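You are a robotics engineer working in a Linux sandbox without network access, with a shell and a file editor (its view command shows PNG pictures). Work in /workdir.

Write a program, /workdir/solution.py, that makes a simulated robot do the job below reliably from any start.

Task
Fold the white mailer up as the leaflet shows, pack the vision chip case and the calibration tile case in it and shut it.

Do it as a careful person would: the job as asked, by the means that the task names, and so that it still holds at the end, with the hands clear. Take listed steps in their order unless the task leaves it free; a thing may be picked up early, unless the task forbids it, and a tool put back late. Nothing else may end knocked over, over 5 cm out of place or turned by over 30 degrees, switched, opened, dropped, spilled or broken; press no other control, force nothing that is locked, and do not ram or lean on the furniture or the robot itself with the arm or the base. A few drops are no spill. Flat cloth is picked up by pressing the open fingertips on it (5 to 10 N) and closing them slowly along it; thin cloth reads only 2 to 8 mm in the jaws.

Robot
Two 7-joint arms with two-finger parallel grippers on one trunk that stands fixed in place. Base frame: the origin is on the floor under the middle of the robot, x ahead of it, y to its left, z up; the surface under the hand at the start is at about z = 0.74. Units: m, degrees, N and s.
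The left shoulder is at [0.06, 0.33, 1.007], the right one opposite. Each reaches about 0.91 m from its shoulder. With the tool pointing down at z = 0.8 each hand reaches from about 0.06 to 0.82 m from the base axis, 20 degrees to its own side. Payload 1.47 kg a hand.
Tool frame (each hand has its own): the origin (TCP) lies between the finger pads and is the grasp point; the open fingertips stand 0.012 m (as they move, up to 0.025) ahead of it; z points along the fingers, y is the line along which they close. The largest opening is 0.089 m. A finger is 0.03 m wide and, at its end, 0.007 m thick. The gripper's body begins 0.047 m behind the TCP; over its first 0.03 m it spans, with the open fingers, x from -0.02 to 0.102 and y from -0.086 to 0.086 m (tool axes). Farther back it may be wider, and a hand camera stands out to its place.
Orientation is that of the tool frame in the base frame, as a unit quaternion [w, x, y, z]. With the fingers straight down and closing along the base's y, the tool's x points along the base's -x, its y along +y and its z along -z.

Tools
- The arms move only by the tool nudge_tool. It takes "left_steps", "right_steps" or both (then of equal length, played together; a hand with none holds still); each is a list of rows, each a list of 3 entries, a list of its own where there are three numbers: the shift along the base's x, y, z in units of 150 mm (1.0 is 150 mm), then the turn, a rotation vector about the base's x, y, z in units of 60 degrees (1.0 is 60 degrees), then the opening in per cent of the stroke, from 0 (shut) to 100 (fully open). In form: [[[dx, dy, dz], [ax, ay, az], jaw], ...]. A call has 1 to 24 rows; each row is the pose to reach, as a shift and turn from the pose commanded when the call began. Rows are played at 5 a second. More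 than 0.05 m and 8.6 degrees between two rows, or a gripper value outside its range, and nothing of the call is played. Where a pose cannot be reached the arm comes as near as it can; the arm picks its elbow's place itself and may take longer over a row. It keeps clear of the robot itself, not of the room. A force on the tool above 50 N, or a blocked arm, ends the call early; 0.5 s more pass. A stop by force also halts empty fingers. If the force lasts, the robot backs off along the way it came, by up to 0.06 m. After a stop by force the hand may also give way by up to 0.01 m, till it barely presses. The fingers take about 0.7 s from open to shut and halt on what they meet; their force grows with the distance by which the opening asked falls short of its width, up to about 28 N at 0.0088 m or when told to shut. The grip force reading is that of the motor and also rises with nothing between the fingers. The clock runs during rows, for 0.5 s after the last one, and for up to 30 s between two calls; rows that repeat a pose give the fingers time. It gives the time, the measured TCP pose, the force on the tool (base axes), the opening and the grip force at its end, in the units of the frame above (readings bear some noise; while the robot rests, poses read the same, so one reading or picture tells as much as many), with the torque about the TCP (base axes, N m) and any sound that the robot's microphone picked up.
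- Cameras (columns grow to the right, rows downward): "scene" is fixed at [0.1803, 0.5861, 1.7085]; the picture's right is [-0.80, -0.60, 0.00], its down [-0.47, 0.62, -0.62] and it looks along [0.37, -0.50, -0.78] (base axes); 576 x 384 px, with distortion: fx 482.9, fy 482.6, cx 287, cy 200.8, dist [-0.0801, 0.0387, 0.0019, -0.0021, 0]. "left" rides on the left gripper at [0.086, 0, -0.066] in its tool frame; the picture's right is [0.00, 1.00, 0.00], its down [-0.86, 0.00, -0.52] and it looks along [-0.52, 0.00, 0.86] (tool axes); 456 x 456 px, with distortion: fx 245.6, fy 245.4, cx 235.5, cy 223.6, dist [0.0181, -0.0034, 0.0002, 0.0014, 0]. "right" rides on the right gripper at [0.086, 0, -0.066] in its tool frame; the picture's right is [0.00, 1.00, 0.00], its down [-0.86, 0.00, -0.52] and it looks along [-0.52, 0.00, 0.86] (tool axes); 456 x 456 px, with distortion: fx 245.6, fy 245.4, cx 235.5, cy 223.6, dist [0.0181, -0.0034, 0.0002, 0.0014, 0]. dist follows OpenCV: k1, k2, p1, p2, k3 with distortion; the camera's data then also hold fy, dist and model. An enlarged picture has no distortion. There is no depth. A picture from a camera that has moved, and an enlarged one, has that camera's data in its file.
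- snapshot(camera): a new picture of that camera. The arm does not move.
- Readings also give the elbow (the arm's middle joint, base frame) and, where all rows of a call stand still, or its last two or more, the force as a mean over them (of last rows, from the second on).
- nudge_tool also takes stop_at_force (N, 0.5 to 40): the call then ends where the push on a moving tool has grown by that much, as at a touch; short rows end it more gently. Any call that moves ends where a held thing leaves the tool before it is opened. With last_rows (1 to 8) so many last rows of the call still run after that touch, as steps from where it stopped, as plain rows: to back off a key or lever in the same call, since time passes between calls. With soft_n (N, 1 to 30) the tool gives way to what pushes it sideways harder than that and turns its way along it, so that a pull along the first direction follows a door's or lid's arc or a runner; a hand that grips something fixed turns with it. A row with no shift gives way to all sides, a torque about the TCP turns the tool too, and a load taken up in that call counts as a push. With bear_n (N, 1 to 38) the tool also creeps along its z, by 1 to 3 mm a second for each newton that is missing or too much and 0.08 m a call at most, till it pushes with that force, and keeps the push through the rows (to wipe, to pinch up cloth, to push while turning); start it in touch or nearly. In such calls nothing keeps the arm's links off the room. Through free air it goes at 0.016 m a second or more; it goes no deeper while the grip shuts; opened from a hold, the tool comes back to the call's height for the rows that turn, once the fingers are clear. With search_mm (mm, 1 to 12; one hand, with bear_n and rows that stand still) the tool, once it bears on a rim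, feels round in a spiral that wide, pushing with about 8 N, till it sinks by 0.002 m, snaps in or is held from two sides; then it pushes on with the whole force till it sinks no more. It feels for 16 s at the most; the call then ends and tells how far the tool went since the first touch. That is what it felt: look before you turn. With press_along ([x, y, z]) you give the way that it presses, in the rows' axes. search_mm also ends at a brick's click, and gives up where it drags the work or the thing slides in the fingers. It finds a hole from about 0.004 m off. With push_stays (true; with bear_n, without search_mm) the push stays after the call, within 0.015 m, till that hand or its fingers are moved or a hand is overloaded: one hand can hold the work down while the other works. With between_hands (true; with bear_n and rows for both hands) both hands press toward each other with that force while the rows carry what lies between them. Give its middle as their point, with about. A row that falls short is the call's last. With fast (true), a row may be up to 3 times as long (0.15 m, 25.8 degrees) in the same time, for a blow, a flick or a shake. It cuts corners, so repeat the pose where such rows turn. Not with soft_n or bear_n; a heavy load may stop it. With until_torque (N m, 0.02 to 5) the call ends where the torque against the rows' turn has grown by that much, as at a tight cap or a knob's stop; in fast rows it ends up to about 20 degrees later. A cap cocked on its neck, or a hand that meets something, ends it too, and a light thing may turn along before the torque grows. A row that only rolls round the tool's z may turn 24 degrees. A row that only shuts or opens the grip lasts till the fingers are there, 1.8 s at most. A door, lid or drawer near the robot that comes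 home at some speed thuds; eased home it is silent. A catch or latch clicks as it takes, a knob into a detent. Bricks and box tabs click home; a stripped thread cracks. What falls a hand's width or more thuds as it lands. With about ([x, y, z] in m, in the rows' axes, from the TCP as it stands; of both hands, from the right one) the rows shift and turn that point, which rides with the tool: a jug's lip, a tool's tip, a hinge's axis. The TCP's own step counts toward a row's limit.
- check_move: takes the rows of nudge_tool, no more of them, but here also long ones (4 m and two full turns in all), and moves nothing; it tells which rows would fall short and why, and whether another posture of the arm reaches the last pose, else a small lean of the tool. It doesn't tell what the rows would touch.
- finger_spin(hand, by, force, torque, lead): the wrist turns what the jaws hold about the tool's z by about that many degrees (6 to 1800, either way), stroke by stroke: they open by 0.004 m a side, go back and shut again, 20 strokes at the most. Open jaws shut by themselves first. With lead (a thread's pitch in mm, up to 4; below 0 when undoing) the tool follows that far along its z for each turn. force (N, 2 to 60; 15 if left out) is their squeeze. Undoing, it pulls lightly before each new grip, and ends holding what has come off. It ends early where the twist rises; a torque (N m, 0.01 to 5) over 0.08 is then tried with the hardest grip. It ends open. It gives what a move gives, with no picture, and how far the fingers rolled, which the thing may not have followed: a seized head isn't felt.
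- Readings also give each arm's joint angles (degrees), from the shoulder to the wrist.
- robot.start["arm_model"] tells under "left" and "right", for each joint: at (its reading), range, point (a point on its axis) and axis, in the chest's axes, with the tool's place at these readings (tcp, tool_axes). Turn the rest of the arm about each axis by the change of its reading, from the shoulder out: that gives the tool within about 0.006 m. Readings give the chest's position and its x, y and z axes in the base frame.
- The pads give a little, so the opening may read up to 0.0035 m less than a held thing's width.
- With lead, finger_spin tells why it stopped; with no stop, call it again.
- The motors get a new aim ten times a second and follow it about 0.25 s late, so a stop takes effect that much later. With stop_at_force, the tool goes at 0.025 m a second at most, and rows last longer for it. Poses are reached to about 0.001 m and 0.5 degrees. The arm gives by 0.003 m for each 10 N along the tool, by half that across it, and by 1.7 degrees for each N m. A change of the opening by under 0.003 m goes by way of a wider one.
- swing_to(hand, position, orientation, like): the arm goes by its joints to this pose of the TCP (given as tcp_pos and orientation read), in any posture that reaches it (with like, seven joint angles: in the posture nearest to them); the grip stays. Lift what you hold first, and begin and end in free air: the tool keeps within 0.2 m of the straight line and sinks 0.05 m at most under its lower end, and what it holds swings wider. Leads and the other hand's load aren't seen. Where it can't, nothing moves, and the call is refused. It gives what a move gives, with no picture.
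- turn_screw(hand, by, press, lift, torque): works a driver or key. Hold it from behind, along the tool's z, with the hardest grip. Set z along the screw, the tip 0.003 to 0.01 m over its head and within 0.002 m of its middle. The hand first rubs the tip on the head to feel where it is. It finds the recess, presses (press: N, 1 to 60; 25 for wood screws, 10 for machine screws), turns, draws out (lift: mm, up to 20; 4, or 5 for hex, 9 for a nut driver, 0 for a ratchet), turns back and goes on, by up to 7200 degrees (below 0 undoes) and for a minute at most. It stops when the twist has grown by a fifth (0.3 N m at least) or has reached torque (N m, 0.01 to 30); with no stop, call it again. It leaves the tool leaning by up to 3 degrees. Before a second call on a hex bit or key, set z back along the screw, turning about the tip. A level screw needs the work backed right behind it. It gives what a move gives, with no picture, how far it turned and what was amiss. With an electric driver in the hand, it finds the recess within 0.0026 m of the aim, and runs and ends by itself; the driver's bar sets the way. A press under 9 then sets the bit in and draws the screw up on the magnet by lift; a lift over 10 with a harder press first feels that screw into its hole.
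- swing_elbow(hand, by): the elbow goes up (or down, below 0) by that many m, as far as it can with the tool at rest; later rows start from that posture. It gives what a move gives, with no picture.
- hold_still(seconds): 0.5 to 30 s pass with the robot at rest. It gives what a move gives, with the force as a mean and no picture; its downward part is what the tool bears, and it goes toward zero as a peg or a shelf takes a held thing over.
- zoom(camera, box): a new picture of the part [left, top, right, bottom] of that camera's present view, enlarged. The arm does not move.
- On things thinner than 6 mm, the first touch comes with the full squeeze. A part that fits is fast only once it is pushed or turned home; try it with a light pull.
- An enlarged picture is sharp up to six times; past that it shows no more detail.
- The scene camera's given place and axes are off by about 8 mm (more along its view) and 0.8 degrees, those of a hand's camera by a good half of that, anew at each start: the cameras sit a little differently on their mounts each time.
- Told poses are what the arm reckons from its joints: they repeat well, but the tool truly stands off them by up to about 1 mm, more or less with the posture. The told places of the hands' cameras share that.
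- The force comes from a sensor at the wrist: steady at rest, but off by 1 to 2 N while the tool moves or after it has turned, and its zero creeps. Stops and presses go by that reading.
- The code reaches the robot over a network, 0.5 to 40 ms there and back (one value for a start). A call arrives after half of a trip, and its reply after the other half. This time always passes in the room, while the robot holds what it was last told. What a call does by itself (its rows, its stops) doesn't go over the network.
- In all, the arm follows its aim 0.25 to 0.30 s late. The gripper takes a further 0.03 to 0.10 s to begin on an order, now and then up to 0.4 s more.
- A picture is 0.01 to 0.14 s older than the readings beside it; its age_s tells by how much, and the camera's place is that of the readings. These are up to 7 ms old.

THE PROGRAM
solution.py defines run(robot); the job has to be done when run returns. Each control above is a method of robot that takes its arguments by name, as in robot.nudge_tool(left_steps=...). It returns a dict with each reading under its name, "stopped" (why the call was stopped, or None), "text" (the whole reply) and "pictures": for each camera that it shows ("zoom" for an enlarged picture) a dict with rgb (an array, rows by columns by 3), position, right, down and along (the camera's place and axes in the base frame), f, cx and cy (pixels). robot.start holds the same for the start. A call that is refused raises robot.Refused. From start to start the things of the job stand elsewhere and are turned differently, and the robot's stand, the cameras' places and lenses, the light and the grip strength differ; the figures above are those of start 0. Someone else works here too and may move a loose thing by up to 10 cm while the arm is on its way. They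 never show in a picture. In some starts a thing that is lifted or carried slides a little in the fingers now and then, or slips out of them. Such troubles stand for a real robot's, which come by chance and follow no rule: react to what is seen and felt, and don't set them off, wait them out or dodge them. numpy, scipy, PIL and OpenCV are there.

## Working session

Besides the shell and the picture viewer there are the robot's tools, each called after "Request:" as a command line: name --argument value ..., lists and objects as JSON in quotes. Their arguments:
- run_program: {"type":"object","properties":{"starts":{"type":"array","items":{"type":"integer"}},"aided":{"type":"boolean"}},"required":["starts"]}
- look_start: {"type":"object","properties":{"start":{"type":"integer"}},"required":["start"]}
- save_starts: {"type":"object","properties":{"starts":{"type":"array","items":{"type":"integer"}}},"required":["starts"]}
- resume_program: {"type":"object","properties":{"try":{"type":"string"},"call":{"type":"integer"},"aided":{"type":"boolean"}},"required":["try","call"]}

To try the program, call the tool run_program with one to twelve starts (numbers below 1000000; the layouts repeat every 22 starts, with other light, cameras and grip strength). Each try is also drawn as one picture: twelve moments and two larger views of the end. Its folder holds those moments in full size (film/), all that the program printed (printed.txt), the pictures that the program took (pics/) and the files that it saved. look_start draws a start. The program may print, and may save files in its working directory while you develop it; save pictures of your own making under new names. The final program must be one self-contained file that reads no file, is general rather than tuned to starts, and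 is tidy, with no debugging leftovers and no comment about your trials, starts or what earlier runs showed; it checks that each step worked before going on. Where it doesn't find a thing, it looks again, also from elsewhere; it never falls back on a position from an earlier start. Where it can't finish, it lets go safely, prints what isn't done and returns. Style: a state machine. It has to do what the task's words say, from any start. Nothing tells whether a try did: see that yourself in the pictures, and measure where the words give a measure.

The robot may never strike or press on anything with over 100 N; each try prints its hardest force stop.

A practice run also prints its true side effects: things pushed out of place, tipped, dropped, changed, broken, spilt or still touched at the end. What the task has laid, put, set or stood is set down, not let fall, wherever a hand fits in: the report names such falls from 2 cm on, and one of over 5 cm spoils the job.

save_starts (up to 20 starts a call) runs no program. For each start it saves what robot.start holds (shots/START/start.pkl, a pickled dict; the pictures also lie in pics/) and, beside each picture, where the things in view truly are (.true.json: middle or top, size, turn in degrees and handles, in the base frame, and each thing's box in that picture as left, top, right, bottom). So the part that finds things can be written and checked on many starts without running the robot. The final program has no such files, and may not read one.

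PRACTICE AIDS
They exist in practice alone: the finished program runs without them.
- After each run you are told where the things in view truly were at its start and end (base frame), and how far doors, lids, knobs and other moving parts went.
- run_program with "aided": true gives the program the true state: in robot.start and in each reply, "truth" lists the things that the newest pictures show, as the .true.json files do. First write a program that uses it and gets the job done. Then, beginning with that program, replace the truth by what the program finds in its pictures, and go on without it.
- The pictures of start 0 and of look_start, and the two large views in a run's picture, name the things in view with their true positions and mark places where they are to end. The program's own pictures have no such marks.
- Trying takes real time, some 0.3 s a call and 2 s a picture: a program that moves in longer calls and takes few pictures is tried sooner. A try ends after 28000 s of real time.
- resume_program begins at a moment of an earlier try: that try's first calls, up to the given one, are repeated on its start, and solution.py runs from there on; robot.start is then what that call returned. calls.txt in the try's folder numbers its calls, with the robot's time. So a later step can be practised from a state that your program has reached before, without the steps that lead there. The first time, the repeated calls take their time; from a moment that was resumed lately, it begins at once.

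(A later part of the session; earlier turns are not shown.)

Request:
run_program --starts '[22,23,25,26,28,29,31,32]' --aided true

```text
start 22: the program ran to its end; ended at 342 s after 206 calls; force stops 0; side effects: none; picture: runs/040_start22/film.png
truly, at the start (base frame, m): white mailer middle [0.539, 0.015, 0.741], turned -42.0 degrees; vision chip case middle [0.697, 0.401, 0.749], turned -159.0 degrees; white mailer inside top [0.541, 0.018, 0.743], turned -42.0 degrees; calibration tile case middle [0.572, -0.242, 0.749], turned -171.0 degrees; white mailer front wall middle [0.479, -0.051, 0.741], turned to 0.0 degrees (shut 90.0, open 0.0); white mailer right front ear middle [0.573, -0.135, 0.741], turned to -0.0 degrees (shut 90.0, open 0.0); white mailer left front ear middle [0.386, 0.034, 0.741], turned to -0.0 degrees (shut 90.0, open 0.0); white mailer right outer wall middle [0.638, -0.074, 0.741], turned to -0.0 degrees (shut 90.0, open 0.0); white mailer right wall top middle [0.663, -0.097, 0.741], turned to 0.0 degrees (shut 90.0, open 0.0); white mailer right inner wall middle [0.688, -0.119, 0.741], turned to 0.0 degrees (shut 90.0, open 0.0); white mailer left outer wall middle [0.439, 0.105, 0.741], turned to -0.0 degrees (shut 90.0, open 0.0); white mailer left wall top middle [0.414, 0.128, 0.741], turned to -0.0 degrees (shut 90.0, open 0.0); white mailer back wall middle [0.599, 0.082, 0.741], turned to -0.0 degrees (shut 90.0, open 0.0); white mailer right back ear middle [0.691, -0.004, 0.741], turned to 0.0 degrees (shut 90.0, open 0.0); white mailer left inner wall middle [0.389, 0.15, 0.741], turned to 0.0 degrees (shut 90.0, open 0.0); white mailer left back ear middle [0.504, 0.165, 0.741], turned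 to 0.0 degrees (shut 90.0, open 0.0)
truly, at the end (base frame, m): white mailer middle [0.539, 0.015, 0.741], turned -42.0 degrees; vision chip case middle [0.697, 0.401, 0.749], turned -159.0 degrees; white mailer inside top [0.541, 0.018, 0.743], turned -42.0 degrees; calibration tile case middle [0.572, -0.242, 0.749], turned -171.0 degrees; white mailer left lid wing middle [0.573, 0.224, 0.741], turned to 0.0 degrees (shut 90.0, open 0.0); white mailer left back ear middle [0.504, 0.165, 0.741], turned to 0.0 degrees (shut 90.0, open 0.0); white mailer right front ear middle [0.573, -0.135, 0.741], turned to -0.0 degrees (shut 90.0, open 0.0); white mailer left inner wall middle [0.389, 0.15, 0.741], turned to 0.0 degrees (shut 90.0, open 0.0); white mailer left wall top middle [0.414, 0.128, 0.741], turned to -0.0 degrees (shut 90.0, open 0.0); white mailer left outer wall middle [0.439, 0.105, 0.741], turned to -0.0 degrees (shut 90.0, open 0.0); white mailer lid middle [0.657, 0.147, 0.741], turned to -0.0 degrees (shut 90.0, open 0.0); white mailer tuck flap middle [0.714, 0.21, 0.741], turned to -0.0 degrees (shut 90.0, open 0.0); white mailer back wall middle [0.599, 0.082, 0.741], turned to -0.0 degrees (shut 90.0, open 0.0); white mailer front wall middle [0.479, -0.051, 0.741], turned to 0.0 degrees (shut 90.0, open 0.0); white mailer right inner wall middle [0.688, -0.119, 0.741], turned to 0.0 degrees (shut 90.0, open 0.0); white mailer right wall top middle [0.663, -0.097, 0.741], turned to 0.0 degrees (shut 90.0, open 0.0)
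truly, parts that move: white mailer front wall turns from 90 (shut) to 0 (open) degrees: 0 at the start, 0 to 0 on the way, 0 at the end; white mailer right front ear turns from 90 (shut) to 0 (open) degrees: -0 at the start, -0 to -0 on the way, -0 at the end; white mailer left front ear turns from 90 (shut) to 0 (open) degrees: -0 at the start, -0 to -0 on the way, -0 at the end; white mailer right outer wall turns from 90 (shut) to 0 (open) degrees: -0 at the start, -0 to -0 on the way, -0 at the end; white mailer right wall top turns from 90 (shut) to 0 (open) degrees: 0 at the start, 0 to 0 on the way, 0 at the end; white mailer right inner wall turns from 90 (shut) to 0 (open) degrees: 0 at the start, 0 to 0 on the way, 0 at the end; white mailer left outer wall turns from 90 (shut) to 0 (open) degrees: -0 at the start, -0 to -0 on the way, -0 at the end; white mailer left wall top turns from 90 (shut) to 0 (open) degrees: -0 at the start, -0 to -0 on the way, -0 at the end
Trouble: the calibration tile case could not be picked up
Trouble: still to do: move the cases out of the way
Trouble: the calibration tile case could not be picked up
Trouble: still to do: move the cases out of the way
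Trouble: the calibration tile case could not be picked up
Trouble: still to do: move the cases out of the way
Not done: move the cases out of the way; raise the back wall; raise the front wall; fold the left ears in; fold the right ears in; raise the right side wall; roll the right inner wall in; raise the left side wall; roll the left inner wall in; pack the vision chip case; pack the calibration tile case; fold the tuck flap; fold the left lid wing; fold the right lid wing; shut the lid.

start 23: the program ran to its end; ended at 692 s after 275 calls; force stops 1, the hardest at 60 N; side effects: none; picture: runs/040_start23/film.png
truly, at the start (base frame, m): white mailer middle [0.48, 0.093, 0.741], turned -74.0 degrees; vision chip case middle [0.533, 0.376, 0.749], turned -141.0 degrees; white mailer inside top [0.484, 0.094, 0.743], turned -74.0 degrees; calibration tile case middle [0.644, -0.192, 0.749], turned 48.0 degrees; white mailer right front ear middle [0.429, -0.053, 0.741], turned to -0.0 degrees (shut 90.0, open 0.0); white mailer left inner wall middle [0.427, 0.286, 0.741], turned to 0.0 degrees (shut 90.0, open 0.0); white mailer left wall top middle [0.435, 0.254, 0.741], turned to 0.0 degrees (shut 90.0, open 0.0); white mailer left front ear middle [0.362, 0.19, 0.741], turned to -0.0 degrees (shut 90.0, open 0.0); white mailer left outer wall middle [0.445, 0.222, 0.741], turned to -0.0 degrees (shut 90.0, open 0.0); white mailer right wall top middle [0.525, -0.069, 0.741], turned to 0.0 degrees (shut 90.0, open 0.0); white mailer right outer wall middle [0.516, -0.037, 0.741], turned to -0.0 degrees (shut 90.0, open 0.0); white mailer right inner wall middle [0.534, -0.101, 0.741], turned to 0.0 degrees (shut 90.0, open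 0.0); white mailer front wall middle [0.394, 0.069, 0.741], turned to 0.0 degrees (shut 90.0, open 0.0); white mailer left back ear middle [0.532, 0.238, 0.741], turned to 0.0 degrees (shut 90.0, open 0.0); white mailer right back ear middle [0.599, -0.005, 0.741], turned to 0.0 degrees (shut 90.0, open 0.0); white mailer left lid wing middle [0.622, 0.251, 0.741], turned to 0.0 degrees (shut 90.0, open 0.0)
truly, at the end (base frame, m): white mailer middle [0.364, -0.016, 0.742], turned -116.0 degrees; vision chip case middle [0.564, 0.42, 0.749], turned -140.0 degrees; white mailer inside top [0.367, -0.017, 0.743], turned -116.0 degrees; calibration tile case middle [0.567, -0.333, 0.749], turned 48.0 degrees; white mailer right lid wing middle [0.392, -0.156, 0.855], turned to 0.0 degrees (shut 90.0, open 0.0); white mailer tuck flap middle [0.442, -0.053, 0.938], turned to -0.5 degrees (shut 90.0, open 0.0); white mailer left lid wing middle [0.491, 0.05, 0.854], turned to 0.0 degrees (shut 90.0, open 0.0); white mailer lid middle [0.442, -0.053, 0.854], turned to 26.2 degrees (shut 90.0, open 0.0); white mailer right back ear middle [0.374, -0.16, 0.768], turned to -0.7 degrees (shut 90.0, open 0.0); white mailer left inner wall middle [0.451, 0.166, 0.742], turned to 0.0 degrees (shut 90.0, open 0.0); white mailer left wall top middle [0.436, 0.136, 0.742], turned to -0.0 degrees (shut 90.0, open 0.0); white mailer left back ear middle [0.483, 0.067, 0.767], turned to -0.6 degrees (shut 90.0, open 0.0); white mailer left outer wall middle [0.422, 0.105, 0.742], turned to 0.1 degrees (shut 90.0, open 0.0); white mailer left front ear middle [0.339, 0.136, 0.742], turned to 0.0 degrees (shut 90.0, open 0.0); white mailer right inner wall middle [0.277, -0.197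, 0.746], turned to 0.4 degrees (shut 90.0, open 0.0); white mailer back wall middle [0.429, -0.047, 0.769], turned to 63.5 degrees (shut 90.0, open 0.0)
truly, parts that move: white mailer right front ear turns from 90 (shut) to 0 (open) degrees: -0 at the start, -0 to 1.2 on the way, 0.5 at the end; white mailer left inner wall turns from 90 (shut) to 0 (open) degrees: 0 at the start, 0 to 0 on the way, 0 at the end; white mailer left wall top turns from 90 (shut) to 0 (open) degrees: 0 at the start, 0 to 0.1 on the way, -0 at the end; white mailer left front ear turns from 90 (shut) to 0 (open) degrees: -0 at the start, -0 to 1.1 on the way, 0 at the end; white mailer left outer wall turns from 90 (shut) to 0 (open) degrees: -0 at the start, -0 to 0.4 on the way, 0.1 at the end; white mailer right wall top turns from 90 (shut) to 0 (open) degrees: 0 at the start, 0 to 25.1 on the way, 7.9 at the end; white mailer right outer wall turns from 90 (shut) to 0 (open) degrees: -0 at the start, -0.9 to 2.3 on the way, -0.9 at the end; white mailer right inner wall turns from 90 (shut) to 0 (open) degrees: 0 at the start, 0 to 13.4 on the way, 0.4 at the end
Trouble: a pose was out of reach
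Trouble: the mailer is not to be seen
Trouble: a move was stopped in row 6 (left hand): the force on the tool passed its limit at 60 N (the readings are from after the stop); the commanded pose is now the measured one
Trouble: the blank does not come to lie at the table's edge
Trouble: the front wall is not between the fingers
Trouble: still to do: fold the left ears in
Trouble: the front wall is not between the fingers
Trouble: still to do: fold the left ears in
Trouble: the front wall is not between the fingers
Trouble: still to do: fold the left ears in
Not done: fold the left ears in; fold the right ears in; raise the right side wall; roll the right inner wall in; raise the left side wall; roll the left inner wall in; pack the vision chip case; pack the calibration tile case; fold the tuck flap; fold the left lid wing; fold the right lid wing; shut the lid.

start 25: the program ran to its end; ended at 811 s after 373 calls; force stops 1, the hardest at 50 N; side effects: none; picture: runs/040_start25/film.png
truly, at the start (base frame, m): white mailer middle [0.518, 0.012, 0.741], turned -127.0 degrees; vision chip case middle [0.559, 0.454, 0.749], turned -43.0 degrees; white mailer inside top [0.521, 0.01, 0.743], turned -127.0 degrees; calibration tile case middle [0.685, -0.303, 0.749], turned -137.0 degrees; white mailer left front ear middle [0.524, 0.166, 0.741], turned to -0.0 degrees (shut 90.0, open 0.0); white mailer left wall top middle [0.62, 0.145, 0.741], turned to 0.0 degrees (shut 90.0, open 0.0); white mailer left inner wall middle [0.64, 0.172, 0.741], turned to 0.0 degrees (shut 90.0, open 0.0); white mailer left outer wall middle [0.599, 0.118, 0.741], turned to -0.0 degrees (shut 90.0, open 0.0); white mailer front wall middle [0.447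, 0.066, 0.741], turned to 0.0 degrees (shut 90.0, open 0.0); white mailer left back ear middle [0.665, 0.059, 0.741], turned to 0.0 degrees (shut 90.0, open 0.0); white mailer right front ear middle [0.371, -0.035, 0.741], turned to -0.0 degrees (shut 90.0, open 0.0); white mailer back wall middle [0.589, -0.042, 0.741], turned to -0.0 degrees (shut 90.0, open 0.0)
truly, at the end (base frame, m): white mailer left wall top middle [0.497, 0.251, 0.802], turned to 92.3 degrees (shut 90.0, open 0.0); white mailer left lid wing middle [0.497, 0.243, 0.778], turned to 89.0 degrees (shut 90.0, open 0.0); white mailer left outer wall middle [0.497, 0.254, 0.772], turned to 89.6 degrees (shut 90.0, open 0.0); white mailer left inner wall middle [0.497, 0.247, 0.772], turned to 87.0 degrees (shut 90.0, open 0.0); white mailer lid middle [0.497, 0.15, 0.8], turned to 91.3 degrees (shut 90.0, open 0.0); white mailer back wall middle [0.555, 0.15, 0.772], turned to 91.0 degrees (shut 90.0, open 0.0); white mailer front wall middle [0.437, 0.151, 0.772], turned to 89.3 degrees (shut 90.0, open 0.0); white mailer right wall top middle [0.496, 0.05, 0.802], turned to 93.0 degrees (shut 90.0, open 0.0); white mailer right lid wing middle [0.496, 0.058, 0.778], turned to 89.0 degrees (shut 90.0, open 0.0); white mailer right inner wall middle [0.496, 0.054, 0.772], turned to 86.3 degrees (shut 90.0, open 0.0); white mailer right outer wall middle [0.496, 0.047, 0.772], turned to 89.6 degrees (shut 90.0, open 0.0)
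truly, parts that move: white mailer left front ear turns from 90 (shut) to 0 (open) degrees: -0 at the start, -49.2 to 159 on the way, 89.5 at the end; white mailer left wall top turns from 90 (shut) to 0 (open) degrees: 0 at the start, 0 to 98.5 on the way, 92.3 at the end; white mailer left inner wall turns from 90 (shut) to 0 (open) degrees: 0 at the start, 0 to 108.1 on the way, 87 at the end; white mailer left outer wall turns from 90 (shut) to 0 (open) degrees: -0 at the start, -0.3 to 90.4 on the way, 89.6 at the end; white mailer front wall turns from 90 (shut) to 0 (open) degrees: 0 at the start, -7.5 to 152.2 on the way, 89.3 at the end; white mailer left back ear turns from 90 (shut) to 0 (open) degrees: 0 at the start, 0 to 143.8 on the way, 89.5 at the end; white mailer right front ear turns from 90 (shut) to 0 (open) degrees: -0 at the start, -49.2 to 162.4 on the way, 89.5 at the end; white mailer back wall turns from 90 (shut) to 0 (open) degrees: -0 at the start, -3.9 to 132.6 on the way, 91 at the end
Trouble: a move was stopped in row 5 (left hand): the force on the tool passed its limit at 50 N (the readings are from after the stop); the commanded pose is now the measured one
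Trouble: still to do: raise the front wall
The mailer is folded, packed and shut.

start 26: the program ran to its end; ended at 694 s after 276 calls; force stops 1, the hardest at 50 N; side effects: loan box on the floor; picture: runs/040_start26/film.png
truly, at the start (base frame, m): white mailer middle [0.562, -0.059, 0.741], turned 9.0 degrees; vision chip case middle [0.659, 0.304, 0.749], turned 66.0 degrees; white mailer inside top [0.562, -0.055, 0.743], turned 9.0 degrees; calibration tile case middle [0.663, -0.278, 0.749], turned -133.0 degrees; white mailer left lid wing middle [0.421, 0.099, 0.741], turned to 0.0 degrees (shut 90.0, open 0.0); white mailer left back ear middle [0.424, 0.008, 0.741], turned to 0.0 degrees (shut 90.0, open 0.0); white mailer lid middle [0.534, 0.116, 0.741], turned to -0.0 degrees (shut 90.0, open 0.0); white mailer tuck flap middle [0.521, 0.199, 0.741], turned to -0.0 degrees (shut 90.0, open 0.0); white mailer back wall middle [0.548, 0.029, 0.741], turned to -0.0 degrees (shut 90.0, open 0.0); white mailer left wall top middle [0.396, -0.086, 0.741], turned to -0.0 degrees (shut 90.0, open 0.0); white mailer left outer wall middle [0.43, -0.081, 0.741], turned to -0.0 degrees (shut 90.0, open 0.0); white mailer left inner wall middle [0.364, -0.091, 0.741], turned to -0.0 degrees (shut 90.0, open 0.0); white mailer right lid wing middle [0.647, 0.135, 0.741], turned to 0.0 degrees (shut 90.0, open 0.0); white mailer left front ear middle [0.452, -0.166, 0.741], turned to -0.0 degrees (shut 90.0, open 0.0)
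truly, at the end (base frame, m): white mailer middle [0.302, 0.03, 0.024], turned -76.0 degrees; vision chip case middle [0.567, 0.376, 0.749], turned 65.0 degrees; calibration tile case middle [0.569, -0.333, 0.749], turned -133.0 degrees
truly, parts that move: white mailer left lid wing turns from 90 (shut) to 0 (open) degrees: 0 at the start, 0 to 0 on the way, 0 at the end; white mailer left back ear turns from 90 (shut) to 0 (open) degrees: 0 at the start, -0.4 to 0.1 on the way, -0.4 at the end; white mailer lid turns from 90 (shut) to 0 (open) degrees: -0 at the start, -3.2 to 56.9 on the way, 27.9 at the end; white mailer tuck flap turns from 90 (shut) to 0 (open) degrees: -0 at the start, -0.3 to 7.5 on the way, 0.9 at the end; white mailer back wall turns from 90 (shut) to 0 (open) degrees: -0 at the start, -4.4 to 132.6 on the way, 65.7 at the end; white mailer left wall top turns from 90 (shut) to 0 (open) degrees: -0 at the start, -2.5 to 0.9 on the way, -2.5 at the end; white mailer left outer wall turns from 90 (shut) to 0 (open) degrees: -0 at the start, -3 to 0.2 on the way, -3 at the end; white mailer left inner wall turns from 90 (shut) to 0 (open) degrees: -0 at the start, -1.9 to -0 on the way, -1.9 at the end
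Trouble: a pose was out of reach
Trouble: the mailer is not to be seen
Trouble: a move was stopped in row 6 (left hand): the force on the tool passed its limit at 50 N (the readings are from after the stop); the commanded pose is now the measured one
Trouble: the mailer is not to be seen
Trouble: the mailer is not to be seen
Trouble: the mailer is not to be seen
Trouble: the mailer is not to be seen
Trouble: the mailer is not to be seen
Trouble: the mailer is not to be seen
Not done: raise the front wall; fold the left ears in; fold the right ears in; raise the right side wall; roll the right inner wall in; raise the left side wall; roll the left inner wall in; pack the vision chip case; pack the calibration tile case; fold the tuck flap; fold the left lid wing; fold the right lid wing; shut the lid.

start 28: the program ran to its end; ended at 747 s after 346 calls; force stops 0; side effects: none; picture: runs/040_start28/film.png
truly, at the start (base frame, m): white mailer middle [0.555, -0.059, 0.741], turned -124.0 degrees; vision chip case middle [0.651, 0.286, 0.749], turned 0.0 degrees; white mailer inside top [0.559, -0.061, 0.743], turned -124.0 degrees; calibration tile case middle [0.66, -0.389, 0.749], turned 47.0 degrees; white mailer right back ear middle [0.558, -0.213, 0.741], turned to 0.0 degrees (shut 90.0, open 0.0); white mailer right wall top middle [0.462, -0.199, 0.741], turned to 0.0 degrees (shut 90.0, open 0.0); white mailer right inner wall middle [0.443, -0.226, 0.741], turned to 0.0 degrees (shut 90.0, open 0.0); white mailer right outer wall middle [0.481, -0.171, 0.741], turned to -0.0 degrees (shut 90.0, open 0.0); white mailer right lid wing middle [0.64, -0.254, 0.741], turned to 0.0 degrees (shut 90.0, open 0.0); white mailer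 back wall middle [0.63, -0.109, 0.741], turned to -0.0 degrees (shut 90.0, open 0.0); white mailer right front ear middle [0.412, -0.115, 0.741], turned to -0.0 degrees (shut 90.0, open 0.0); white mailer lid middle [0.703, -0.158, 0.741], turned to -0.0 degrees (shut 90.0, open 0.0); white mailer tuck flap middle [0.773, -0.205, 0.741], turned to -0.0 degrees (shut 90.0, open 0.0); white mailer front wall middle [0.481, -0.01, 0.741], turned to 0.0 degrees (shut 90.0, open 0.0); white mailer left front ear middle [0.552, 0.095, 0.741], turned to -0.0 degrees (shut 90.0, open 0.0); white mailer left back ear middle [0.699, -0.003, 0.741], turned to 0.0 degrees (shut 90.0, open 0.0)
truly, at the end (base frame, m): white mailer left wall top middle [0.505, 0.25, 0.802], turned to 92.4 degrees (shut 90.0, open 0.0); white mailer left lid wing middle [0.505, 0.242, 0.778], turned to 89.9 degrees (shut 90.0, open 0.0); white mailer left outer wall middle [0.505, 0.253, 0.772], turned to 89.6 degrees (shut 90.0, open 0.0); white mailer left inner wall middle [0.505, 0.246, 0.772], turned to 86.9 degrees (shut 90.0, open 0.0); white mailer lid middle [0.503, 0.149, 0.8], turned to 91.1 degrees (shut 90.0, open 0.0); white mailer front wall middle [0.444, 0.15, 0.772], turned to 89.1 degrees (shut 90.0, open 0.0); white mailer tuck flap middle [0.447, 0.15, 0.771], turned to 88.5 degrees (shut 90.0, open 0.0); white mailer back wall middle [0.561, 0.149, 0.772], turned to 91.2 degrees (shut 90.0, open 0.0); white mailer right wall top middle [0.502, 0.049, 0.802], turned to 92.1 degrees (shut 90.0, open 0.0); white mailer right lid wing middle [0.502, 0.058, 0.778], turned to 91.1 degrees (shut 90.0, open 0.0); white mailer right inner wall middle [0.502, 0.053, 0.772], turned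 to 87.2 degrees (shut 90.0, open 0.0); white mailer right outer wall middle [0.502, 0.046, 0.772], turned to 89.6 degrees (shut 90.0, open 0.0)
truly, parts that move: white mailer right back ear turns from 90 (shut) to 0 (open) degrees: 0 at the start, 0 to 143.5 on the way, 89.5 at the end; white mailer right wall top turns from 90 (shut) to 0 (open) degrees: 0 at the start, 0 to 99.5 on the way, 92.1 at the end; white mailer right inner wall turns from 90 (shut) to 0 (open) degrees: 0 at the start, 0 to 109 on the way, 87.2 at the end; white mailer right outer wall turns from 90 (shut) to 0 (open) degrees: -0 at the start, -0 to 90.4 on the way, 89.6 at the end; white mailer right lid wing turns from 90 (shut) to 0 (open) degrees: 0 at the start, 0 to 154.2 on the way, 91.1 at the end; white mailer back wall turns from 90 (shut) to 0 (open) degrees: -0 at the start, -3.7 to 133 on the way, 91.2 at the end; white mailer right front ear turns from 90 (shut) to 0 (open) degrees: -0 at the start, -28.5 to 160.1 on the way, 89.5 at the end; white mailer lid turns from 90 (shut) to 0 (open) degrees: -0 at the start, -3.2 to 91.1 on the way, 91.1 at the end
The mailer is folded, packed and shut.

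start 29: the program ran to its end; ended at 768 s after 350 calls; force stops 0; side effects: none; picture: runs/040_start29/film.png
truly, at the start (base frame, m): white mailer middle [0.6, -0.083, 0.741], turned -47.0 degrees; vision chip case middle [0.606, 0.328, 0.749], turned 108.0 degrees; white mailer inside top [0.602, -0.08, 0.743], turned -47.0 degrees; calibration tile case middle [0.661, -0.372, 0.749], turned 113.0 degrees; white mailer left inner wall middle [0.462, 0.064, 0.741], turned to 0.0 degrees (shut 90.0, open 0.0); white mailer left wall top middle [0.485, 0.04, 0.741], turned to 0.0 degrees (shut 90.0, open 0.0); white mailer left outer wall middle [0.508, 0.015, 0.741], turned to -0.0 degrees (shut 90.0, open 0.0); white mailer left back ear middle [0.578, 0.07, 0.741], turned to 0.0 degrees (shut 90.0, open 0.0); white mailer left front ear middle [0.449, -0.051, 0.741], turned to -0.0 degrees (shut 90.0, open 0.0); white mailer left lid wing middle [0.651, 0.123, 0.741], turned to 0.0 degrees (shut 90.0, open 0.0); white mailer front wall middle [0.534, -0.144, 0.741], turned to 0.0 degrees (shut 90.0, open 0.0); white mailer back wall middle [0.665, -0.022, 0.741], turned to -0.0 degrees (shut 90.0, open 0.0); white mailer lid middle [0.729, 0.038, 0.741], turned to -0.0 degrees (shut 90.0, open 0.0); white mailer right front ear middle [0.621, -0.235, 0.741], turned to -0.0 degrees (shut 90.0, open 0.0); white mailer tuck flap middle [0.791, 0.096, 0.741], turned to -0.0 degrees (shut 90.0, open 0.0); white mailer right outer wall middle [0.691, -0.181, 0.741], turned to -0.0 degrees (shut 90.0, open 0.0)
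truly, at the end (base frame, m): white mailer left wall top middle [0.494, 0.252, 0.802], turned to 92.4 degrees (shut 90.0, open 0.0); white mailer left lid wing middle [0.494, 0.243, 0.778], turned to 90.1 degrees (shut 90.0, open 0.0); white mailer left outer wall middle [0.494, 0.255, 0.772], turned to 89.6 degrees (shut 90.0, open 0.0); white mailer left inner wall middle [0.494, 0.248, 0.772], turned to 86.9 degrees (shut 90.0, open 0.0); white mailer lid middle [0.494, 0.151, 0.8], turned to 91.5 degrees (shut 90.0, open 0.0); white mailer back wall middle [0.551, 0.151, 0.772], turned to 90.9 degrees (shut 90.0, open 0.0); white mailer front wall middle [0.433, 0.152, 0.772], turned to 88.1 degrees (shut 90.0, open 0.0); white mailer tuck flap middle [0.437, 0.152, 0.771], turned to 88.1 degrees (shut 90.0, open 0.0); white mailer right wall top middle [0.492, 0.051, 0.802], turned to 92.8 degrees (shut 90.0, open 0.0); white mailer right lid wing middle [0.493, 0.059, 0.778], turned to 89.0 degrees (shut 90.0, open 0.0); white mailer right inner wall middle [0.492, 0.055, 0.772], turned to 86.5 degrees (shut 90.0, open 0.0); white mailer right outer wall middle [0.492, 0.048, 0.772], turned to 89.6 degrees (shut 90.0, open 0.0)
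truly, parts that move: white mailer left inner wall turns from 90 (shut) to 0 (open) degrees: 0 at the start, -0.1 to 106.4 on the way, 86.9 at the end; white mailer left wall top turns from 90 (shut) to 0 (open) degrees: 0 at the start, -0.1 to 98.5 on the way, 92.4 at the end; white mailer left outer wall turns from 90 (shut) to 0 (open) degrees: -0 at the start, -0 to 90.4 on the way, 89.6 at the end; white mailer left back ear turns from 90 (shut) to 0 (open) degrees: 0 at the start, 0 to 143.5 on the way, 89.5 at the end; white mailer left front ear turns from 90 (shut) to 0 (open) degrees: -0 at the start, -25 to 160.8 on the way, 89.5 at the end; white mailer left lid wing turns from 90 (shut) to 0 (open) degrees: 0 at the start, -0.3 to 155.7 on the way, 90.1 at the end; white mailer front wall turns from 90 (shut) to 0 (open) degrees: 0 at the start, -7.9 to 145.5 on the way, 88.1 at the end; white mailer back wall turns from 90 (shut) to 0 (open) degrees: -0 at the start, -4.2 to 132.3 on the way, 90.9 at the end
The mailer is folded, packed and shut.

start 31: the program ran to its end; ended at 771 s after 356 calls; force stops 0; side effects: none; picture: runs/040_start31/film.png
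truly, at the start (base frame, m): white mailer middle [0.618, 0.037, 0.741], turned 43.0 degrees; vision chip case middle [0.512, 0.427, 0.749], turned 19.0 degrees; white mailer inside top [0.615, 0.04, 0.743], turned 43.0 degrees; calibration tile case middle [0.596, -0.229, 0.749], turned 63.0 degrees; white mailer left inner wall middle [0.471, -0.101, 0.741], turned to 0.0 degrees (shut 90.0, open 0.0); white mailer left wall top middle [0.495, -0.078, 0.741], turned to 0.0 degrees (shut 90.0, open 0.0); white mailer left outer wall middle [0.52, -0.055, 0.741], turned to -0.0 degrees (shut 90.0, open 0.0); white mailer left back ear middle [0.466, 0.015, 0.741], turned to 0.0 degrees (shut 90.0, open 0.0); white mailer left front ear middle [0.586, -0.114, 0.741], turned to -0.0 degrees (shut 90.0, open 0.0); white mailer tuck flap middle [0.439, 0.228, 0.741], turned to -0.0 degrees (shut 90.0, open 0.0); white mailer lid middle [0.497, 0.166, 0.741], turned to -0.0 degrees (shut 90.0, open 0.0); white mailer left lid wing middle [0.412, 0.089, 0.741], turned to 0.0 degrees (shut 90.0, open 0.0); white mailer right lid wing middle [0.579, 0.245, 0.741], turned to 0.0 degrees (shut 90.0, open 0.0); white mailer back wall middle [0.557, 0.102, 0.741], turned to -0.0 degrees (shut 90.0, open 0.0); white mailer front wall middle [0.679, -0.028, 0.741], turned to 0.0 degrees (shut 90.0, open 0.0); white mailer right back ear middle [0.65, 0.188, 0.741], turned to 0.0 degrees (shut 90.0, open 0.0)
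truly, at the end (base frame, m): white mailer left wall top middle [0.508, 0.253, 0.802], turned to 92.7 degrees (shut 90.0, open 0.0); white mailer left lid wing middle [0.51, 0.245, 0.778], turned to 90.4 degrees (shut 90.0, open 0.0); white mailer left outer wall middle [0.508, 0.257, 0.772], turned to 89.5 degrees (shut 90.0, open 0.0); white mailer left inner wall middle [0.508, 0.249, 0.772], turned to 86.7 degrees (shut 90.0, open 0.0); white mailer lid middle [0.51, 0.153, 0.8], turned to 92.4 degrees (shut 90.0, open 0.0); white mailer front wall middle [0.448, 0.153, 0.772], turned to 87.3 degrees (shut 90.0, open 0.0); white mailer tuck flap middle [0.453, 0.153, 0.771], turned to 87.0 degrees (shut 90.0, open 0.0); white mailer back wall middle [0.568, 0.153, 0.772], turned to 89.9 degrees (shut 90.0, open 0.0); white mailer right wall top middle [0.51, 0.053, 0.802], turned to 93.0 degrees (shut 90.0, open 0.0); white mailer right lid wing middle [0.511, 0.061, 0.778], turned to 89.0 degrees (shut 90.0, open 0.0); white mailer right inner wall middle [0.51, 0.057, 0.772], turned to 86.3 degrees (shut 90.0, open 0.0); white mailer right outer wall middle [0.51, 0.049, 0.772], turned to 89.5 degrees (shut 90.0, open 0.0)
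truly, parts that move: white mailer left inner wall turns from 90 (shut) to 0 (open) degrees: 0 at the start, 0 to 107.3 on the way, 86.7 at the end; white mailer left wall top turns from 90 (shut) to 0 (open) degrees: 0 at the start, 0 to 99.2 on the way, 92.7 at the end; white mailer left outer wall turns from 90 (shut) to 0 (open) degrees: -0 at the start, -0 to 90.4 on the way, 89.5 at the end; white mailer left back ear turns from 90 (shut) to 0 (open) degrees: 0 at the start, 0 to 144.2 on the way, 89.5 at the end; white mailer left front ear turns from 90 (shut) to 0 (open) degrees: -0 at the start, -27.9 to 162 on the way, 89.5 at the end; white mailer tuck flap turns from 90 (shut) to 0 (open) degrees: -0 at the start, -1.2 to 120.3 on the way, 87 at the end; white mailer lid turns from 90 (shut) to 0 (open) degrees: -0 at the start, -3.1 to 92.4 on the way, 92.4 at the end; white mailer left lid wing turns from 90 (shut) to 0 (open) degrees: 0 at the start, -0.8 to 156.1 on the way, 90.4 at the end
The mailer is folded, packed and shut.

start 32: the program ran to its end; ended at 836 s after 376 calls; force stops 0; side effects: none; picture: runs/040_start32/film.png
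truly, at the start (base frame, m): white mailer middle [0.594, -0.097, 0.741], turned 55.0 degrees; vision chip case middle [0.522, 0.223, 0.749], turned -39.0 degrees; white mailer inside top [0.59, -0.095, 0.743], turned 55.0 degrees; calibration tile case middle [0.685, -0.291, 0.749], turned 24.0 degrees; white mailer right lid wing middle [0.514, 0.099, 0.741], turned to 0.0 degrees (shut 90.0, open 0.0); white mailer tuck flap middle [0.38, 0.054, 0.741], turned to -0.0 degrees (shut 90.0, open 0.0); white mailer lid middle [0.449, 0.005, 0.741], turned to -0.0 degrees (shut 90.0, open 0.0); white mailer right back ear middle [0.595, 0.057, 0.741], turned to 0.0 degrees (shut 90.0, open 0.0); white mailer left inner wall middle [0.477, -0.261, 0.741], turned to 0.0 degrees (shut 90.0, open 0.0); white mailer left wall top middle [0.496, -0.234, 0.741], turned to 0.0 degrees (shut 90.0, open 0.0); white mailer left back ear middle [0.449, -0.149, 0.741], turned to 0.0 degrees (shut 90.0, open 0.0); white mailer left outer wall middle [0.516, -0.207, 0.741], turned to -0.0 degrees (shut 90.0, open 0.0); white mailer back wall middle [0.52, -0.045, 0.741], turned to -0.0 degrees (shut 90.0, open 0.0); white mailer left lid wing middle [0.382, -0.087, 0.741], turned to 0.0 degrees (shut 90.0, open 0.0); white mailer left front ear middle [0.592, -0.251, 0.741], turned to -0.0 degrees (shut 90.0, open 0.0); white mailer right outer wall middle [0.671, 0.012, 0.741], turned to -0.0 degrees (shut 90.0, open 0.0)
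truly, at the end (base frame, m): white mailer left wall top middle [0.507, 0.251, 0.802], turned to 92.4 degrees (shut 90.0, open 0.0); white mailer left lid wing middle [0.508, 0.242, 0.778], turned to 90.3 degrees (shut 90.0, open 0.0); white mailer left outer wall middle [0.507, 0.254, 0.772], turned to 89.6 degrees (shut 90.0, open 0.0); white mailer left inner wall middle [0.507, 0.247, 0.772], turned to 86.9 degrees (shut 90.0, open 0.0); white mailer lid middle [0.506, 0.15, 0.8], turned to 91.7 degrees (shut 90.0, open 0.0); white mailer front wall middle [0.446, 0.151, 0.772], turned to 89.7 degrees (shut 90.0, open 0.0); white mailer tuck flap middle [0.449, 0.151, 0.771], turned to 87.8 degrees (shut 90.0, open 0.0); white mailer back wall middle [0.564, 0.15, 0.772], turned to 90.6 degrees (shut 90.0, open 0.0); white mailer right wall top middle [0.504, 0.05, 0.802], turned to 92.7 degrees (shut 90.0, open 0.0); white mailer right lid wing middle [0.505, 0.058, 0.778], turned to 89.9 degrees (shut 90.0, open 0.0); white mailer right inner wall middle [0.504, 0.054, 0.772], turned to 86.6 degrees (shut 90.0, open 0.0); white mailer right outer wall middle [0.504, 0.047, 0.772], turned to 89.6 degrees (shut 90.0, open 0.0)
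truly, parts that move: white mailer right lid wing turns from 90 (shut) to 0 (open) degrees: 0 at the start, 0 to 152.1 on the way, 89.9 at the end; white mailer tuck flap turns from 90 (shut) to 0 (open) degrees: -0 at the start, -0.1 to 120.7 on the way, 87.8 at the end; white mailer lid turns from 90 (shut) to 0 (open) degrees: -0 at the start, -3.1 to 91.7 on the way, 91.7 at the end; white mailer right back ear turns from 90 (shut) to 0 (open) degrees: 0 at the start, 0 to 144.6 on the way, 89.5 at the end; white mailer left inner wall turns from 90 (shut) to 0 (open) degrees: 0 at the start, 0 to 109.5 on the way, 86.9 at the end; white mailer left wall top turns from 90 (shut) to 0 (open) degrees: 0 at the start, 0 to 98.6 on the way, 92.4 at the end; white mailer left back ear turns from 90 (shut) to 0 (open) degrees: 0 at the start, 0 to 145 on the way, 89.5 at the end; white mailer left outer wall turns from 90 (shut) to 0 (open) degrees: -0 at the start, -0 to 90.4 on the way, 89.6 at the end
The mailer is folded, packed and shut.
```

```bash
cd /workdir; echo "#### 22"; head -40 runs/040_start22/log.txt | cut -c1-200; for s in 23 26; do echo "##### $s"; awk '/== raise the back/{p=1} p' runs/040_start$s/log.txt | head -48 | cut -c1-220; done
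```

```text
#### 22
== find the mailer 8.0 -50.0
 j right [78 -15 -61 110 -14 78 -144] [0.0942, -0.3911, 1.2958]
 j right [78 -15 -61 110 -14 78 -144] [0.0942, -0.3911, 1.2958]
 look1 48.0 [538.8 14.8 -41.9] err [-0.2 -0.2 0.1] edge=367
== move the cases out of the way 5.0 4.0
 case2 blue mis0.01 [696.7 399.8 21] err [-0.3 -1.2 0]
 case3 black mis0.05 [571.2 -240.5 9.6] err [-0.8 1.5 0.6]
 ! 59.3 [right hand out of reach, approached as far as the arm can: row 1]
 case4 black mis0.29
 ! 74.2 [right hand out of reach, approached as far as the arm can: row 1]
 case5 black mis0.28
 ! 89.2 [right hand out of reach, approached as far as the arm can: row 1]
 case6 black mis0.29
 ! 104.1 [right hand out of reach, approached as far as the arm can: row 1]
 case7 black mis0.32
 ! 118.6 [right hand out of reach, approached as far as the arm can: row 1]
 case8 black mis0.28
 ! 133.4 [right hand out of reach, approached as far as the arm can: row 1]
 case9 black mis0.31
TROUBLE the calibration tile case could not be picked up
TROUBLE still to do: move the cases out of the way
== move the cases out of the way 1.0 0.0
 case10 blue mis0.01 [696.8 399.8 21.1] err [-0.2 -1.2 0.1]
 case11 black mis0.05 [571.3 -240.2 9.2] err [-0.7 1.8 0.2]
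 ! 155.4 [right hand out of reach, approached as far as the arm can: row 1]
 case12 black mis0.30
 ! 170.1 [right hand out of reach, approached as far as the arm can: row 1]
 case13 black mis0.30
 ! 184.6 [right hand out of reach, approached as far as the arm can: row 1]
 case14 black mis0.30
 ! 199.1 [right hand out of reach, approached as far as the arm can: row 1]
 case15 black mis0.26
 ! 213.9 [right hand out of reach, approached as far as the arm can: row 1]
 case16 black mis0.31
 ! 228.3 [right hand out of reach, approached as far as the arm can: row 1]
 case17 black mis0.31
TROUBLE the calibration tile case could not be picked up
TROUBLE still to do: move the cases out of the way
== move the cases out of the way 1.0 0.0
 case18 blue mis0.01 [697.1 399.9 21.2] err [0.1 -1.1 0.2]
##### 23
== raise the back wall -7.0 -3.0
landed 121.4 l[-180 83 0] F[-0.4 -1.8 3.9] r[180 -81 0] F[0.5 -0.5 3.3] @480,93,-74 
in 122.7 l[-170 72 0] F[-4.9 3.5 2.6] r[171 -73 0] F[4.9 -8.1 9.5] @480,94,-74 
there 125.4 l[-170 66 0] F[-5.2 1.3 2.8] r[170 -69 0] F[0.3 0.9 5.8] @443,21,-90 
 look6 135.6 [442 20.8 -90] err [-1 -0.2 0] mis0.001
 j left [2 -23 44 164 -39 13 36] [-0.0201, 0.296, 1.2919]
 j left [-43 -38 103 151 -90 4 68] [-0.0419, 0.1629, 1.231]
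 j left [-48 -40 108 148 -98 4 78] [-0.0379, 0.1469, 1.2199]
seesaw 148.4 l[-29 -95 -4] F[0.8 -1.9 7.1] r[85 260 40]w48 F[0.6 -0.6 0.4] @440,21,-90 tilt13 back=-4 front=-8 lid=-2
 j left [-48 -40 108 148 -98 4 78] [-0.0379, 0.1469, 1.2199]
under 149.7 l[-29 -95 -4] F[1.4 -1.4 5.5] r[57 261 40]w48 F[0.3 -0.4 0.5] @440,21,-90 tilt13 
 j left [-43 -39 102 151 -90 3 68] [-0.0449, 0.1609, 1.2291]
 j left [-60 -42 107 139 -98 -1 69] [0.002, 0.125, 1.2149]
 j left [-64 -41 112 138 -103 1 75] [0.013, 0.1232, 1.2159]
 j left [-65 -40 114 137 -105 2 77] [0.0179, 0.1228, 1.216]
 press [0 0 -3] [-2.3 1.6 9.6]
 j left [-66 -40 114 137 -105 3 77] [0.0192, 0.1241, 1.2171]
 press [-0.7 0.5 -6] [-2.9 1.8 16.7]
 j left [-66 -40 114 137 -106 4 78] [0.02, 0.1239, 1.2178]
 press [-1.5 1 -9] [-2.6 1.9 23.7]
 j left [-66 -39 115 137 -107 4 79] [0.0211, 0.1249, 1.219]
 press [-2.3 1.6 -11.7] [-4.6 2.4 31.7]
hold 155.8 l[-9 -27 6] F[0.1 -5 31.1] r[57 259 40]w48 F[0.5 -0.3 -0.7] @442,21,-90 back=6 front=1 lid=4
 j left [-66 -39 115 137 -107 4 79] [0.0209, 0.1251, 1.22]
 j left [-66 -39 115 137 -107 5 79] [0.0211, 0.125, 1.2191]
137 162.8 l[-10 -27 6] F[0.4 -4.9 30.6] r[56 -99 132]w49 F[-0.7 4.3 2.2] @443,21,-89 back=132 lid=7
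 j left [-66 -39 115 137 -107 5 79] [0.0199, 0.125, 1.2189]
 j left [-66 -39 115 137 -107 5 79] [0.0211, 0.125, 1.219]
 ! 170.3 [right hand out of reach, approached as far as the arm can: row 2 (row 2: the arm would meet the other arm; short by 0.029 m and 1.0 degrees)]
TROUBLE a pose was out of reach
 j left [-33 -24 90 152 -79 16 48] [-0.0119, 0.221, 1.274]
 j left [-33 -24 91 152 -79 16 48] [-0.012, 0.2199, 1.274]
 look7 191.1 [278.8 5.5 -70.3] err [-82.2 -36.5 76.7] mis0.184 back=12/75
 look8 198.4 [278 7 -70.4] err [-83 -35 76.6] mis0.189 back=12/75
 look9 206.3 [279.4 5.3 -70.2] err [-81.6 -36.7 76.8] mis0.183 back=12/75
TROUBLE the mailer is not to be seen
== raise the back wall -6.0 -3.0
 j left [10 -22 30 166 -21 11 33] [-0.0119, 0.3161, 1.2951]
 j left [-40 -48 99 153 -76 -5 58] [-0.0788, 0.148, 1.1971]
 j left [-40 -56 101 152 -74 -11 62] [-0.0969, 0.1319, 1.1639]
seesaw 220.9 l[9 -17 1] F[4.4 -1.9 18.9] r[-222 277 40]w48 F[0.1 0 0] @361,42,-146 tilt9 back=74 lid=1 ri=13 ro=2 rt=22
 j left [-40 -56 101 152 -74 -11 62] [-0.097, 0.131, 1.1639]
under 222.2 l[10 -17 1] F[4 -1.5 17.8] r[-237 253 40]w48 F[0.4 0.3 0.3] @362,42,-146 tilt10 rt=25
 j left [-40 -48 99 153 -76 -5 58] [-0.0799, 0.1471, 1.1959]
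 j left [-55 -54 101 143 -76 -13 54] [-0.0371, 0.102, 1.172]
 j left [-55 -60 102 143 -72 -17 54] [-0.0451, 0.0891, 1.146]
 press [0 0 -3] [-1.9 1.1 8.1]
 press [-0.6 0.3 -6] [-2.5 1.1 14.7]
##### 26
== raise the back wall -4.0 -1.0
landed 110.3 l[-53 307 0] F[-1.6 0.7 4] r[60 -137 -1] F[0.1 0.1 1.7] @562,-59,9 
in 111.7 l[-41 297 0] F[-1 3.6 6] r[48 -126 -1] F[-0.6 -1.1 2.7] @562,-59,9 
there 119.3 l[15 299 0] F[-2.6 2.6 4.5] r[-16 -131 -0] F[2 -1.8 3.8] @485,-25,-50 
 look6 130.1 [482.7 -23.6 -50.1] err [-1.3 1.4 -0.1] mis0.002
landed 144.2 l[-182 80 0] F[-1.2 -0.6 3.8] r[179 -81 -1] F[-0.2 -0.4 2.5] @484,-25,-50 
in 145.6 l[-170 73 -0] F[-4.1 5.5 5.6] r[168 -74 -0] F[3.8 -3.7 2.6] @485,-24,-49 
there 150.5 l[-169 68 -0] F[-2.8 -2.3 5.6] r[170 -68 -0] F[3.9 0.7 3.3] @441,20,-90 
 look7 160.7 [440.2 21.2 -90.2] err [-0.8 1.2 -0.2] mis0.001
 j left [3 -23 43 164 -38 13 35] [-0.0199, 0.2991, 1.2918]
 j left [-41 -43 101 152 -87 0 67] [-0.061, 0.156, 1.216]
 j left [-45 -46 106 148 -98 -1 81] [-0.0589, 0.1389, 1.201]
seesaw 173.5 l[-31 -95 -4] F[-0.6 -1 6.5] r[85 260 41]w48 F[-0.2 0.2 0.9] @438,20,-90 tilt13 back=-4 front=-8 lid=-2
 j left [-45 -46 106 148 -98 -1 81] [-0.059, 0.1378, 1.2011]
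under 174.9 l[-31 -95 -4] F[-0.3 -0.6 5.5] r[57 260 40]w48 F[-0.1 0.1 0.7] @438,20,-90 tilt14 
 j left [-42 -42 101 151 -88 1 68] [-0.0589, 0.1559, 1.2171]
 j left [-59 -44 106 139 -98 -4 71] [-0.0081, 0.12, 1.206]
 j left [-63 -42 111 138 -103 0 76] [0.0071, 0.1202, 1.2108]
 j left [-64 -42 113 137 -105 2 78] [0.0118, 0.12, 1.2131]
 press [0 0 -3] [-2.1 1.8 10.4]
 j left [-64 -41 113 137 -105 2 78] [0.0129, 0.1209, 1.214]
 press [-0.6 0.5 -6] [-3.3 2.5 19.2]
 j left [-64 -41 113 137 -106 3 79] [0.0141, 0.122, 1.2148]
 press [-1.6 1.3 -9] [-4.1 1.9 24.7]
 j left [-65 -41 114 137 -106 3 80] [0.0149, 0.1229, 1.216]
 press [-2.8 1.8 -11.4] [-3.9 2.5 32.2]
hold 181.2 l[-11 -27 6] F[-2.5 -3.7 32.1] r[57 257 40]w48 F[0.3 0.8 0.1] @441,20,-90 back=6 front=1 lid=4
 j left [-65 -41 114 137 -106 3 80] [0.0151, 0.1221, 1.2159]
 j left [-65 -41 114 138 -106 4 80] [0.0139, 0.122, 1.2151]
137 188.6 l[-11 -27 7] F[-2.5 -3.3 30.8] r[56 -99 132]w49 F[-0.7 4.6 1.5] @441,20,-90 back=132 lid=8
 j left [-64 -41 114 138 -106 4 80] [0.0141, 0.1229, 1.2162]
 j left [-65 -41 114 137 -106 4 80] [0.0148, 0.1221, 1.2151]
 ! 196.4 [right hand out of reach, approached as far as the arm can: row 1 (row 1: the arm would meet the other arm; short by 0.004 m and 0.0 degrees)]
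TROUBLE a pose was out of reach
 j left [-33 -24 91 152 -78 16 47] [-0.0099, 0.2209, 1.275]
 j left [-33 -24 91 152 -78 16 47] [-0.0109, 0.221, 1.2752]
 look8 217.4 [274.7 18.4 -72.4] err [-86.3 -27.6 75.6] mis0.183 back=9/75
 look9 224.9 [277.1 10.6 -71.5] err [-83.9 -35.4 76.5] mis0.182 back=12/75
 look10 232.5 [275 18.6 -72.3] err [-86 -27.4 75.7] mis0.183 back=9/75
TROUBLE the mailer is not to be seen
== raise the back wall -6.0 -4.0
 j left [10 -23 30 166 -21 11 34] [-0.014, 0.3168, 1.2951]
 j left [-38 -50 99 155 -69 -7 52] [-0.0869, 0.1481, 1.191]
 j left [-39 -56 101 154 -67 -11 55] [-0.0992, 0.1339, 1.164]
seesaw 247.6 l[13 -15 0] F[2.7 -3.6 19.3] r[-221 275 40]w48 F[-0.4 -0 0.7] @362,46,-147 tilt10 back=74 lid=1 ri=14 ro=2 rt=28
 j left [-39 -56 101 154 -67 -11 55] [-0.0991, 0.1331, 1.1639]
under 248.9 l[13 -15 -0] F[2.4 -3 18] r[-237 252 40]w48 F[-0.3 -0.1 0.6] @362,46,-147 tilt11 rt=31
 j left [-38 -50 99 155 -69 -7 52] [-0.0881, 0.1479, 1.1898]
```

```bash
cd /workdir && awk '/== raise the front/{p=1} /== fold the left ears/{p=0} p' runs/040_start25/log.txt | cut -c1-220; for s in 25 28 29 31 32; do grep -E "^(TROUBLE| !)" runs/040_start$s/log.txt | grep -v "click\|row 1\]" | cut -c1-200; done
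```

```text
== raise the front wall 37.0 10.0
 j right [-26 -37 96 163 -0 1 -15] [-0.078, -0.2051, 1.2391]
 j left [-15 23 43 137 9 17 107] [0.214, 0.333, 1.262]
 j right [-26 -37 96 163 -0 1 -15] [-0.078, -0.2051, 1.2391]
 j left [-14 24 42 137 8 16 108] [0.2169, 0.3318, 1.2599]
 j right [-26 -37 96 163 -0 1 -15] [-0.078, -0.2051, 1.2391]
 press [0 0 -3] [-1.9 1 7.4]
 j left [-14 24 42 137 8 16 108] [0.2169, 0.3318, 1.2599]
 j right [-26 -37 96 163 -0 1 -15] [-0.078, -0.2051, 1.2391]
 press [-0.6 0.3 -6] [-2.9 1.4 11.9]
 j left [-14 24 42 137 8 16 108] [0.2169, 0.3318, 1.2599]
 j right [-26 -37 96 163 -0 1 -15] [-0.078, -0.2051, 1.2391]
 press [-1.4 0.7 -9] [-4.3 1.5 18.3]
 j left [-14 24 42 137 8 16 108] [0.2169, 0.3318, 1.2599]
 j right [-26 -37 96 163 -0 1 -15] [-0.078, -0.2051, 1.2391]
 press [-2.7 1.1 -11.9] [-4.2 0.8 23.5]
hold 173.8 l[-36 12 7] F[-2 -4.9 24] r[65 -114 41]w34 F[0 0.2 1.1] @442,20,-90 
 j left [-14 24 42 137 8 16 108] [0.2169, 0.3318, 1.2599]
 j right [-44 -41 113 160 -2 -8 -11] [-0.053, -0.1511, 1.2159]
edge 175.5 l[-36 12 7] F[-2.2 -4.7 24.5] r[65 -98 -1]w34 F[-0 -0.2 1.2] @442,20,-90 
 j left [-14 24 42 137 8 15 108] [0.2169, 0.3318, 1.2599]
 j right [-40 -23 94 156 -8 6 -26] [0.003, -0.214, 1.275]
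60 177.5 l[-37 13 8] F[-0.1 -0.8 21.3] r[62 -77 49]w35 F[0.6 -4.4 -0.6] @445,19,-88 back=71 front=52
 j left [-14 23 42 137 8 15 108] [0.216, 0.3319, 1.2609]
 j right [-53 -14 100 150 -10 14 -32] [0.0521, -0.2341, 1.2891]
 ! 178.9 [stopped in row 5 (left hand): the force on the tool passed its limit at 50 N (the readings are from after the stop); the commanded pose is now the mea]
TROUBLE a move was stopped in row 5 (left hand): the force on the tool passed its limit at 50 N (the readings are from after the stop); the commanded pose is now the measured one
 j right [-53 -14 100 150 -10 14 -32] [0.052, -0.233, 1.288]
 look7 199.9 [468.5 26.1 -77.3] err [0.5 0.1 -0.3] mis0.001 back=70/69 front=35/34
TROUBLE still to do: raise the front wall
== raise the front wall 1.0 5.0
landed 215.1 l[-180 82 0] F[-0.6 -0.2 2] r[181 -80 0] F[0.7 -1.5 4.2] @468,26,-77 back=69? front=34
in 216.4 l[-170 68 -0] F[-2.2 2.1 2.3] r[170 -68 0] F[2 -5.8 8.2] @468,26,-78 
there 219.4 l[-170 68 0] F[-3 0.3 2.8] r[169 -68 0] F[3.2 2.7 5.3] @443,20,-90 back=66
 look8 229.5 [442.8 20.3 -90.5] err [0.8 0.3 0.5] mis0.001 back=67/66
 j right [26 -42 20 172 -0 34 -46] [-0.0929, -0.385, 1.2561]
 j right [-26 -34 92 161 -20 3 1] [-0.066, -0.2081, 1.2479]
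 j right [-26 -34 92 161 -20 3 1] [-0.066, -0.2089, 1.2478]
 j right [-26 -34 92 161 -20 3 1] [-0.066, -0.2089, 1.2478]
 press [0 0 -3] [-0.9 1 5.1]
 j right [-26 -34 92 161 -20 3 1] [-0.066, -0.2089, 1.2478]
 press [-0.3 0.3 -6] [-2.8 1 10.4]
 j right [-26 -34 92 161 -20 3 1] [-0.066, -0.2089, 1.2478]
 press [-1.1 0.6 -9] [-4.2 1.4 16.1]
 j right [-26 -34 92 161 -20 3 1] [-0.066, -0.2089, 1.2478]
 press [-2.3 1 -12] [-5.6 1.8 21.7]
 j right [-26 -34 92 161 -20 3 1] [-0.066, -0.2089, 1.2478]
 press [-4 1.5 -13.9] [-5 2.8 25]
 j right [-26 -34 92 161 -20 3 1] [-0.066, -0.2089, 1.2478]
 press [-5.4 2.4 -14.7] [-2.6 1 24.9]
hold 244.8 l[-37 12 8] F[-0.8 -2.7 24.6] r[65 -114 41]w34 F[0.6 1.4 0.8] @443,19,-91 
 j right [-44 -41 108 159 -20 -6 5] [-0.0531, -0.1511, 1.216]
edge 246.5 l[-37 12 8] F[-1.1 -2.4 24.9] r[65 -98 -0]w34 F[1 0.7 2.8] @443,19,-91 front=17
 j right [-42 -20 92 154 -26 8 -11] [0.02, -0.224, 1.2819]
60 248.5 l[-37 13 8] F[-0.7 -2.1 24.5] r[64 -70 50]w34 F[0.7 -1.4 -0.6] @443,19,-91 front=59
 j right [-82 -16 124 144 -9 11 -35] [0.0871, -0.2139, 1.2799]
 j right [-88 -19 131 143 -6 9 -39] [0.0959, -0.203, 1.2741]
162 256.0 l[-37 12 8] F[0.2 0.3 22.7] r[62 -7 29]w36 F[2.3 -9.2 11.3] @446,19,-89 front=149 lfe=-36 rfe=-36
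 j right [-89 -19 131 142 -6 9 -38] [0.097, -0.2, 1.272]
rest 264.5 l[-37 13 8] F[-0.2 0.3 22.6] r[63 -58 95]w34 F[0.6 0.9 -0.3] @446,19,-89 front=90 lfe=-24 rfe=-24
 look9 273.7 [445.2 20.3 -88.9] err [0.2 0.3 0.1] mis0.002 back=67/66 front=93/90
pinch 283.6 l[-215 -10 130] F[-0 -0.3 0.1] r[37 -59 32]w3 F[-0.1 -0.2 0.1] @445,20,-89 
hold 285.4 l[-215 -11 130] F[0.3 -0.1 -0.1] r[37 -59 31]w3 F[0.5 -2.1 8.9] @491,20,-90 
 look10 291.8 [491.5 20.7 -89.7] err [0.5 0.7 0.3] mis0.002 back=66/66 front=93/90
 ! 178.9 [stopped in row 5 (left hand): the force on the tool passed its limit at 50 N (the readings are from after the stop); the commanded pose is now the mea]
TROUBLE a move was stopped in row 5 (left hand): the force on the tool passed its limit at 50 N (the readings are from after the stop); the commanded pose is now the measured one
TROUBLE still to do: raise the front wall
 ! 366.1 [stopped in row 1 (right hand): the held thing left the tool; the commanded pose is now the measured one]
 ! 401.5 [stopped in row 1 (right hand): the held thing left the tool; the commanded pose is now the measured one]
```

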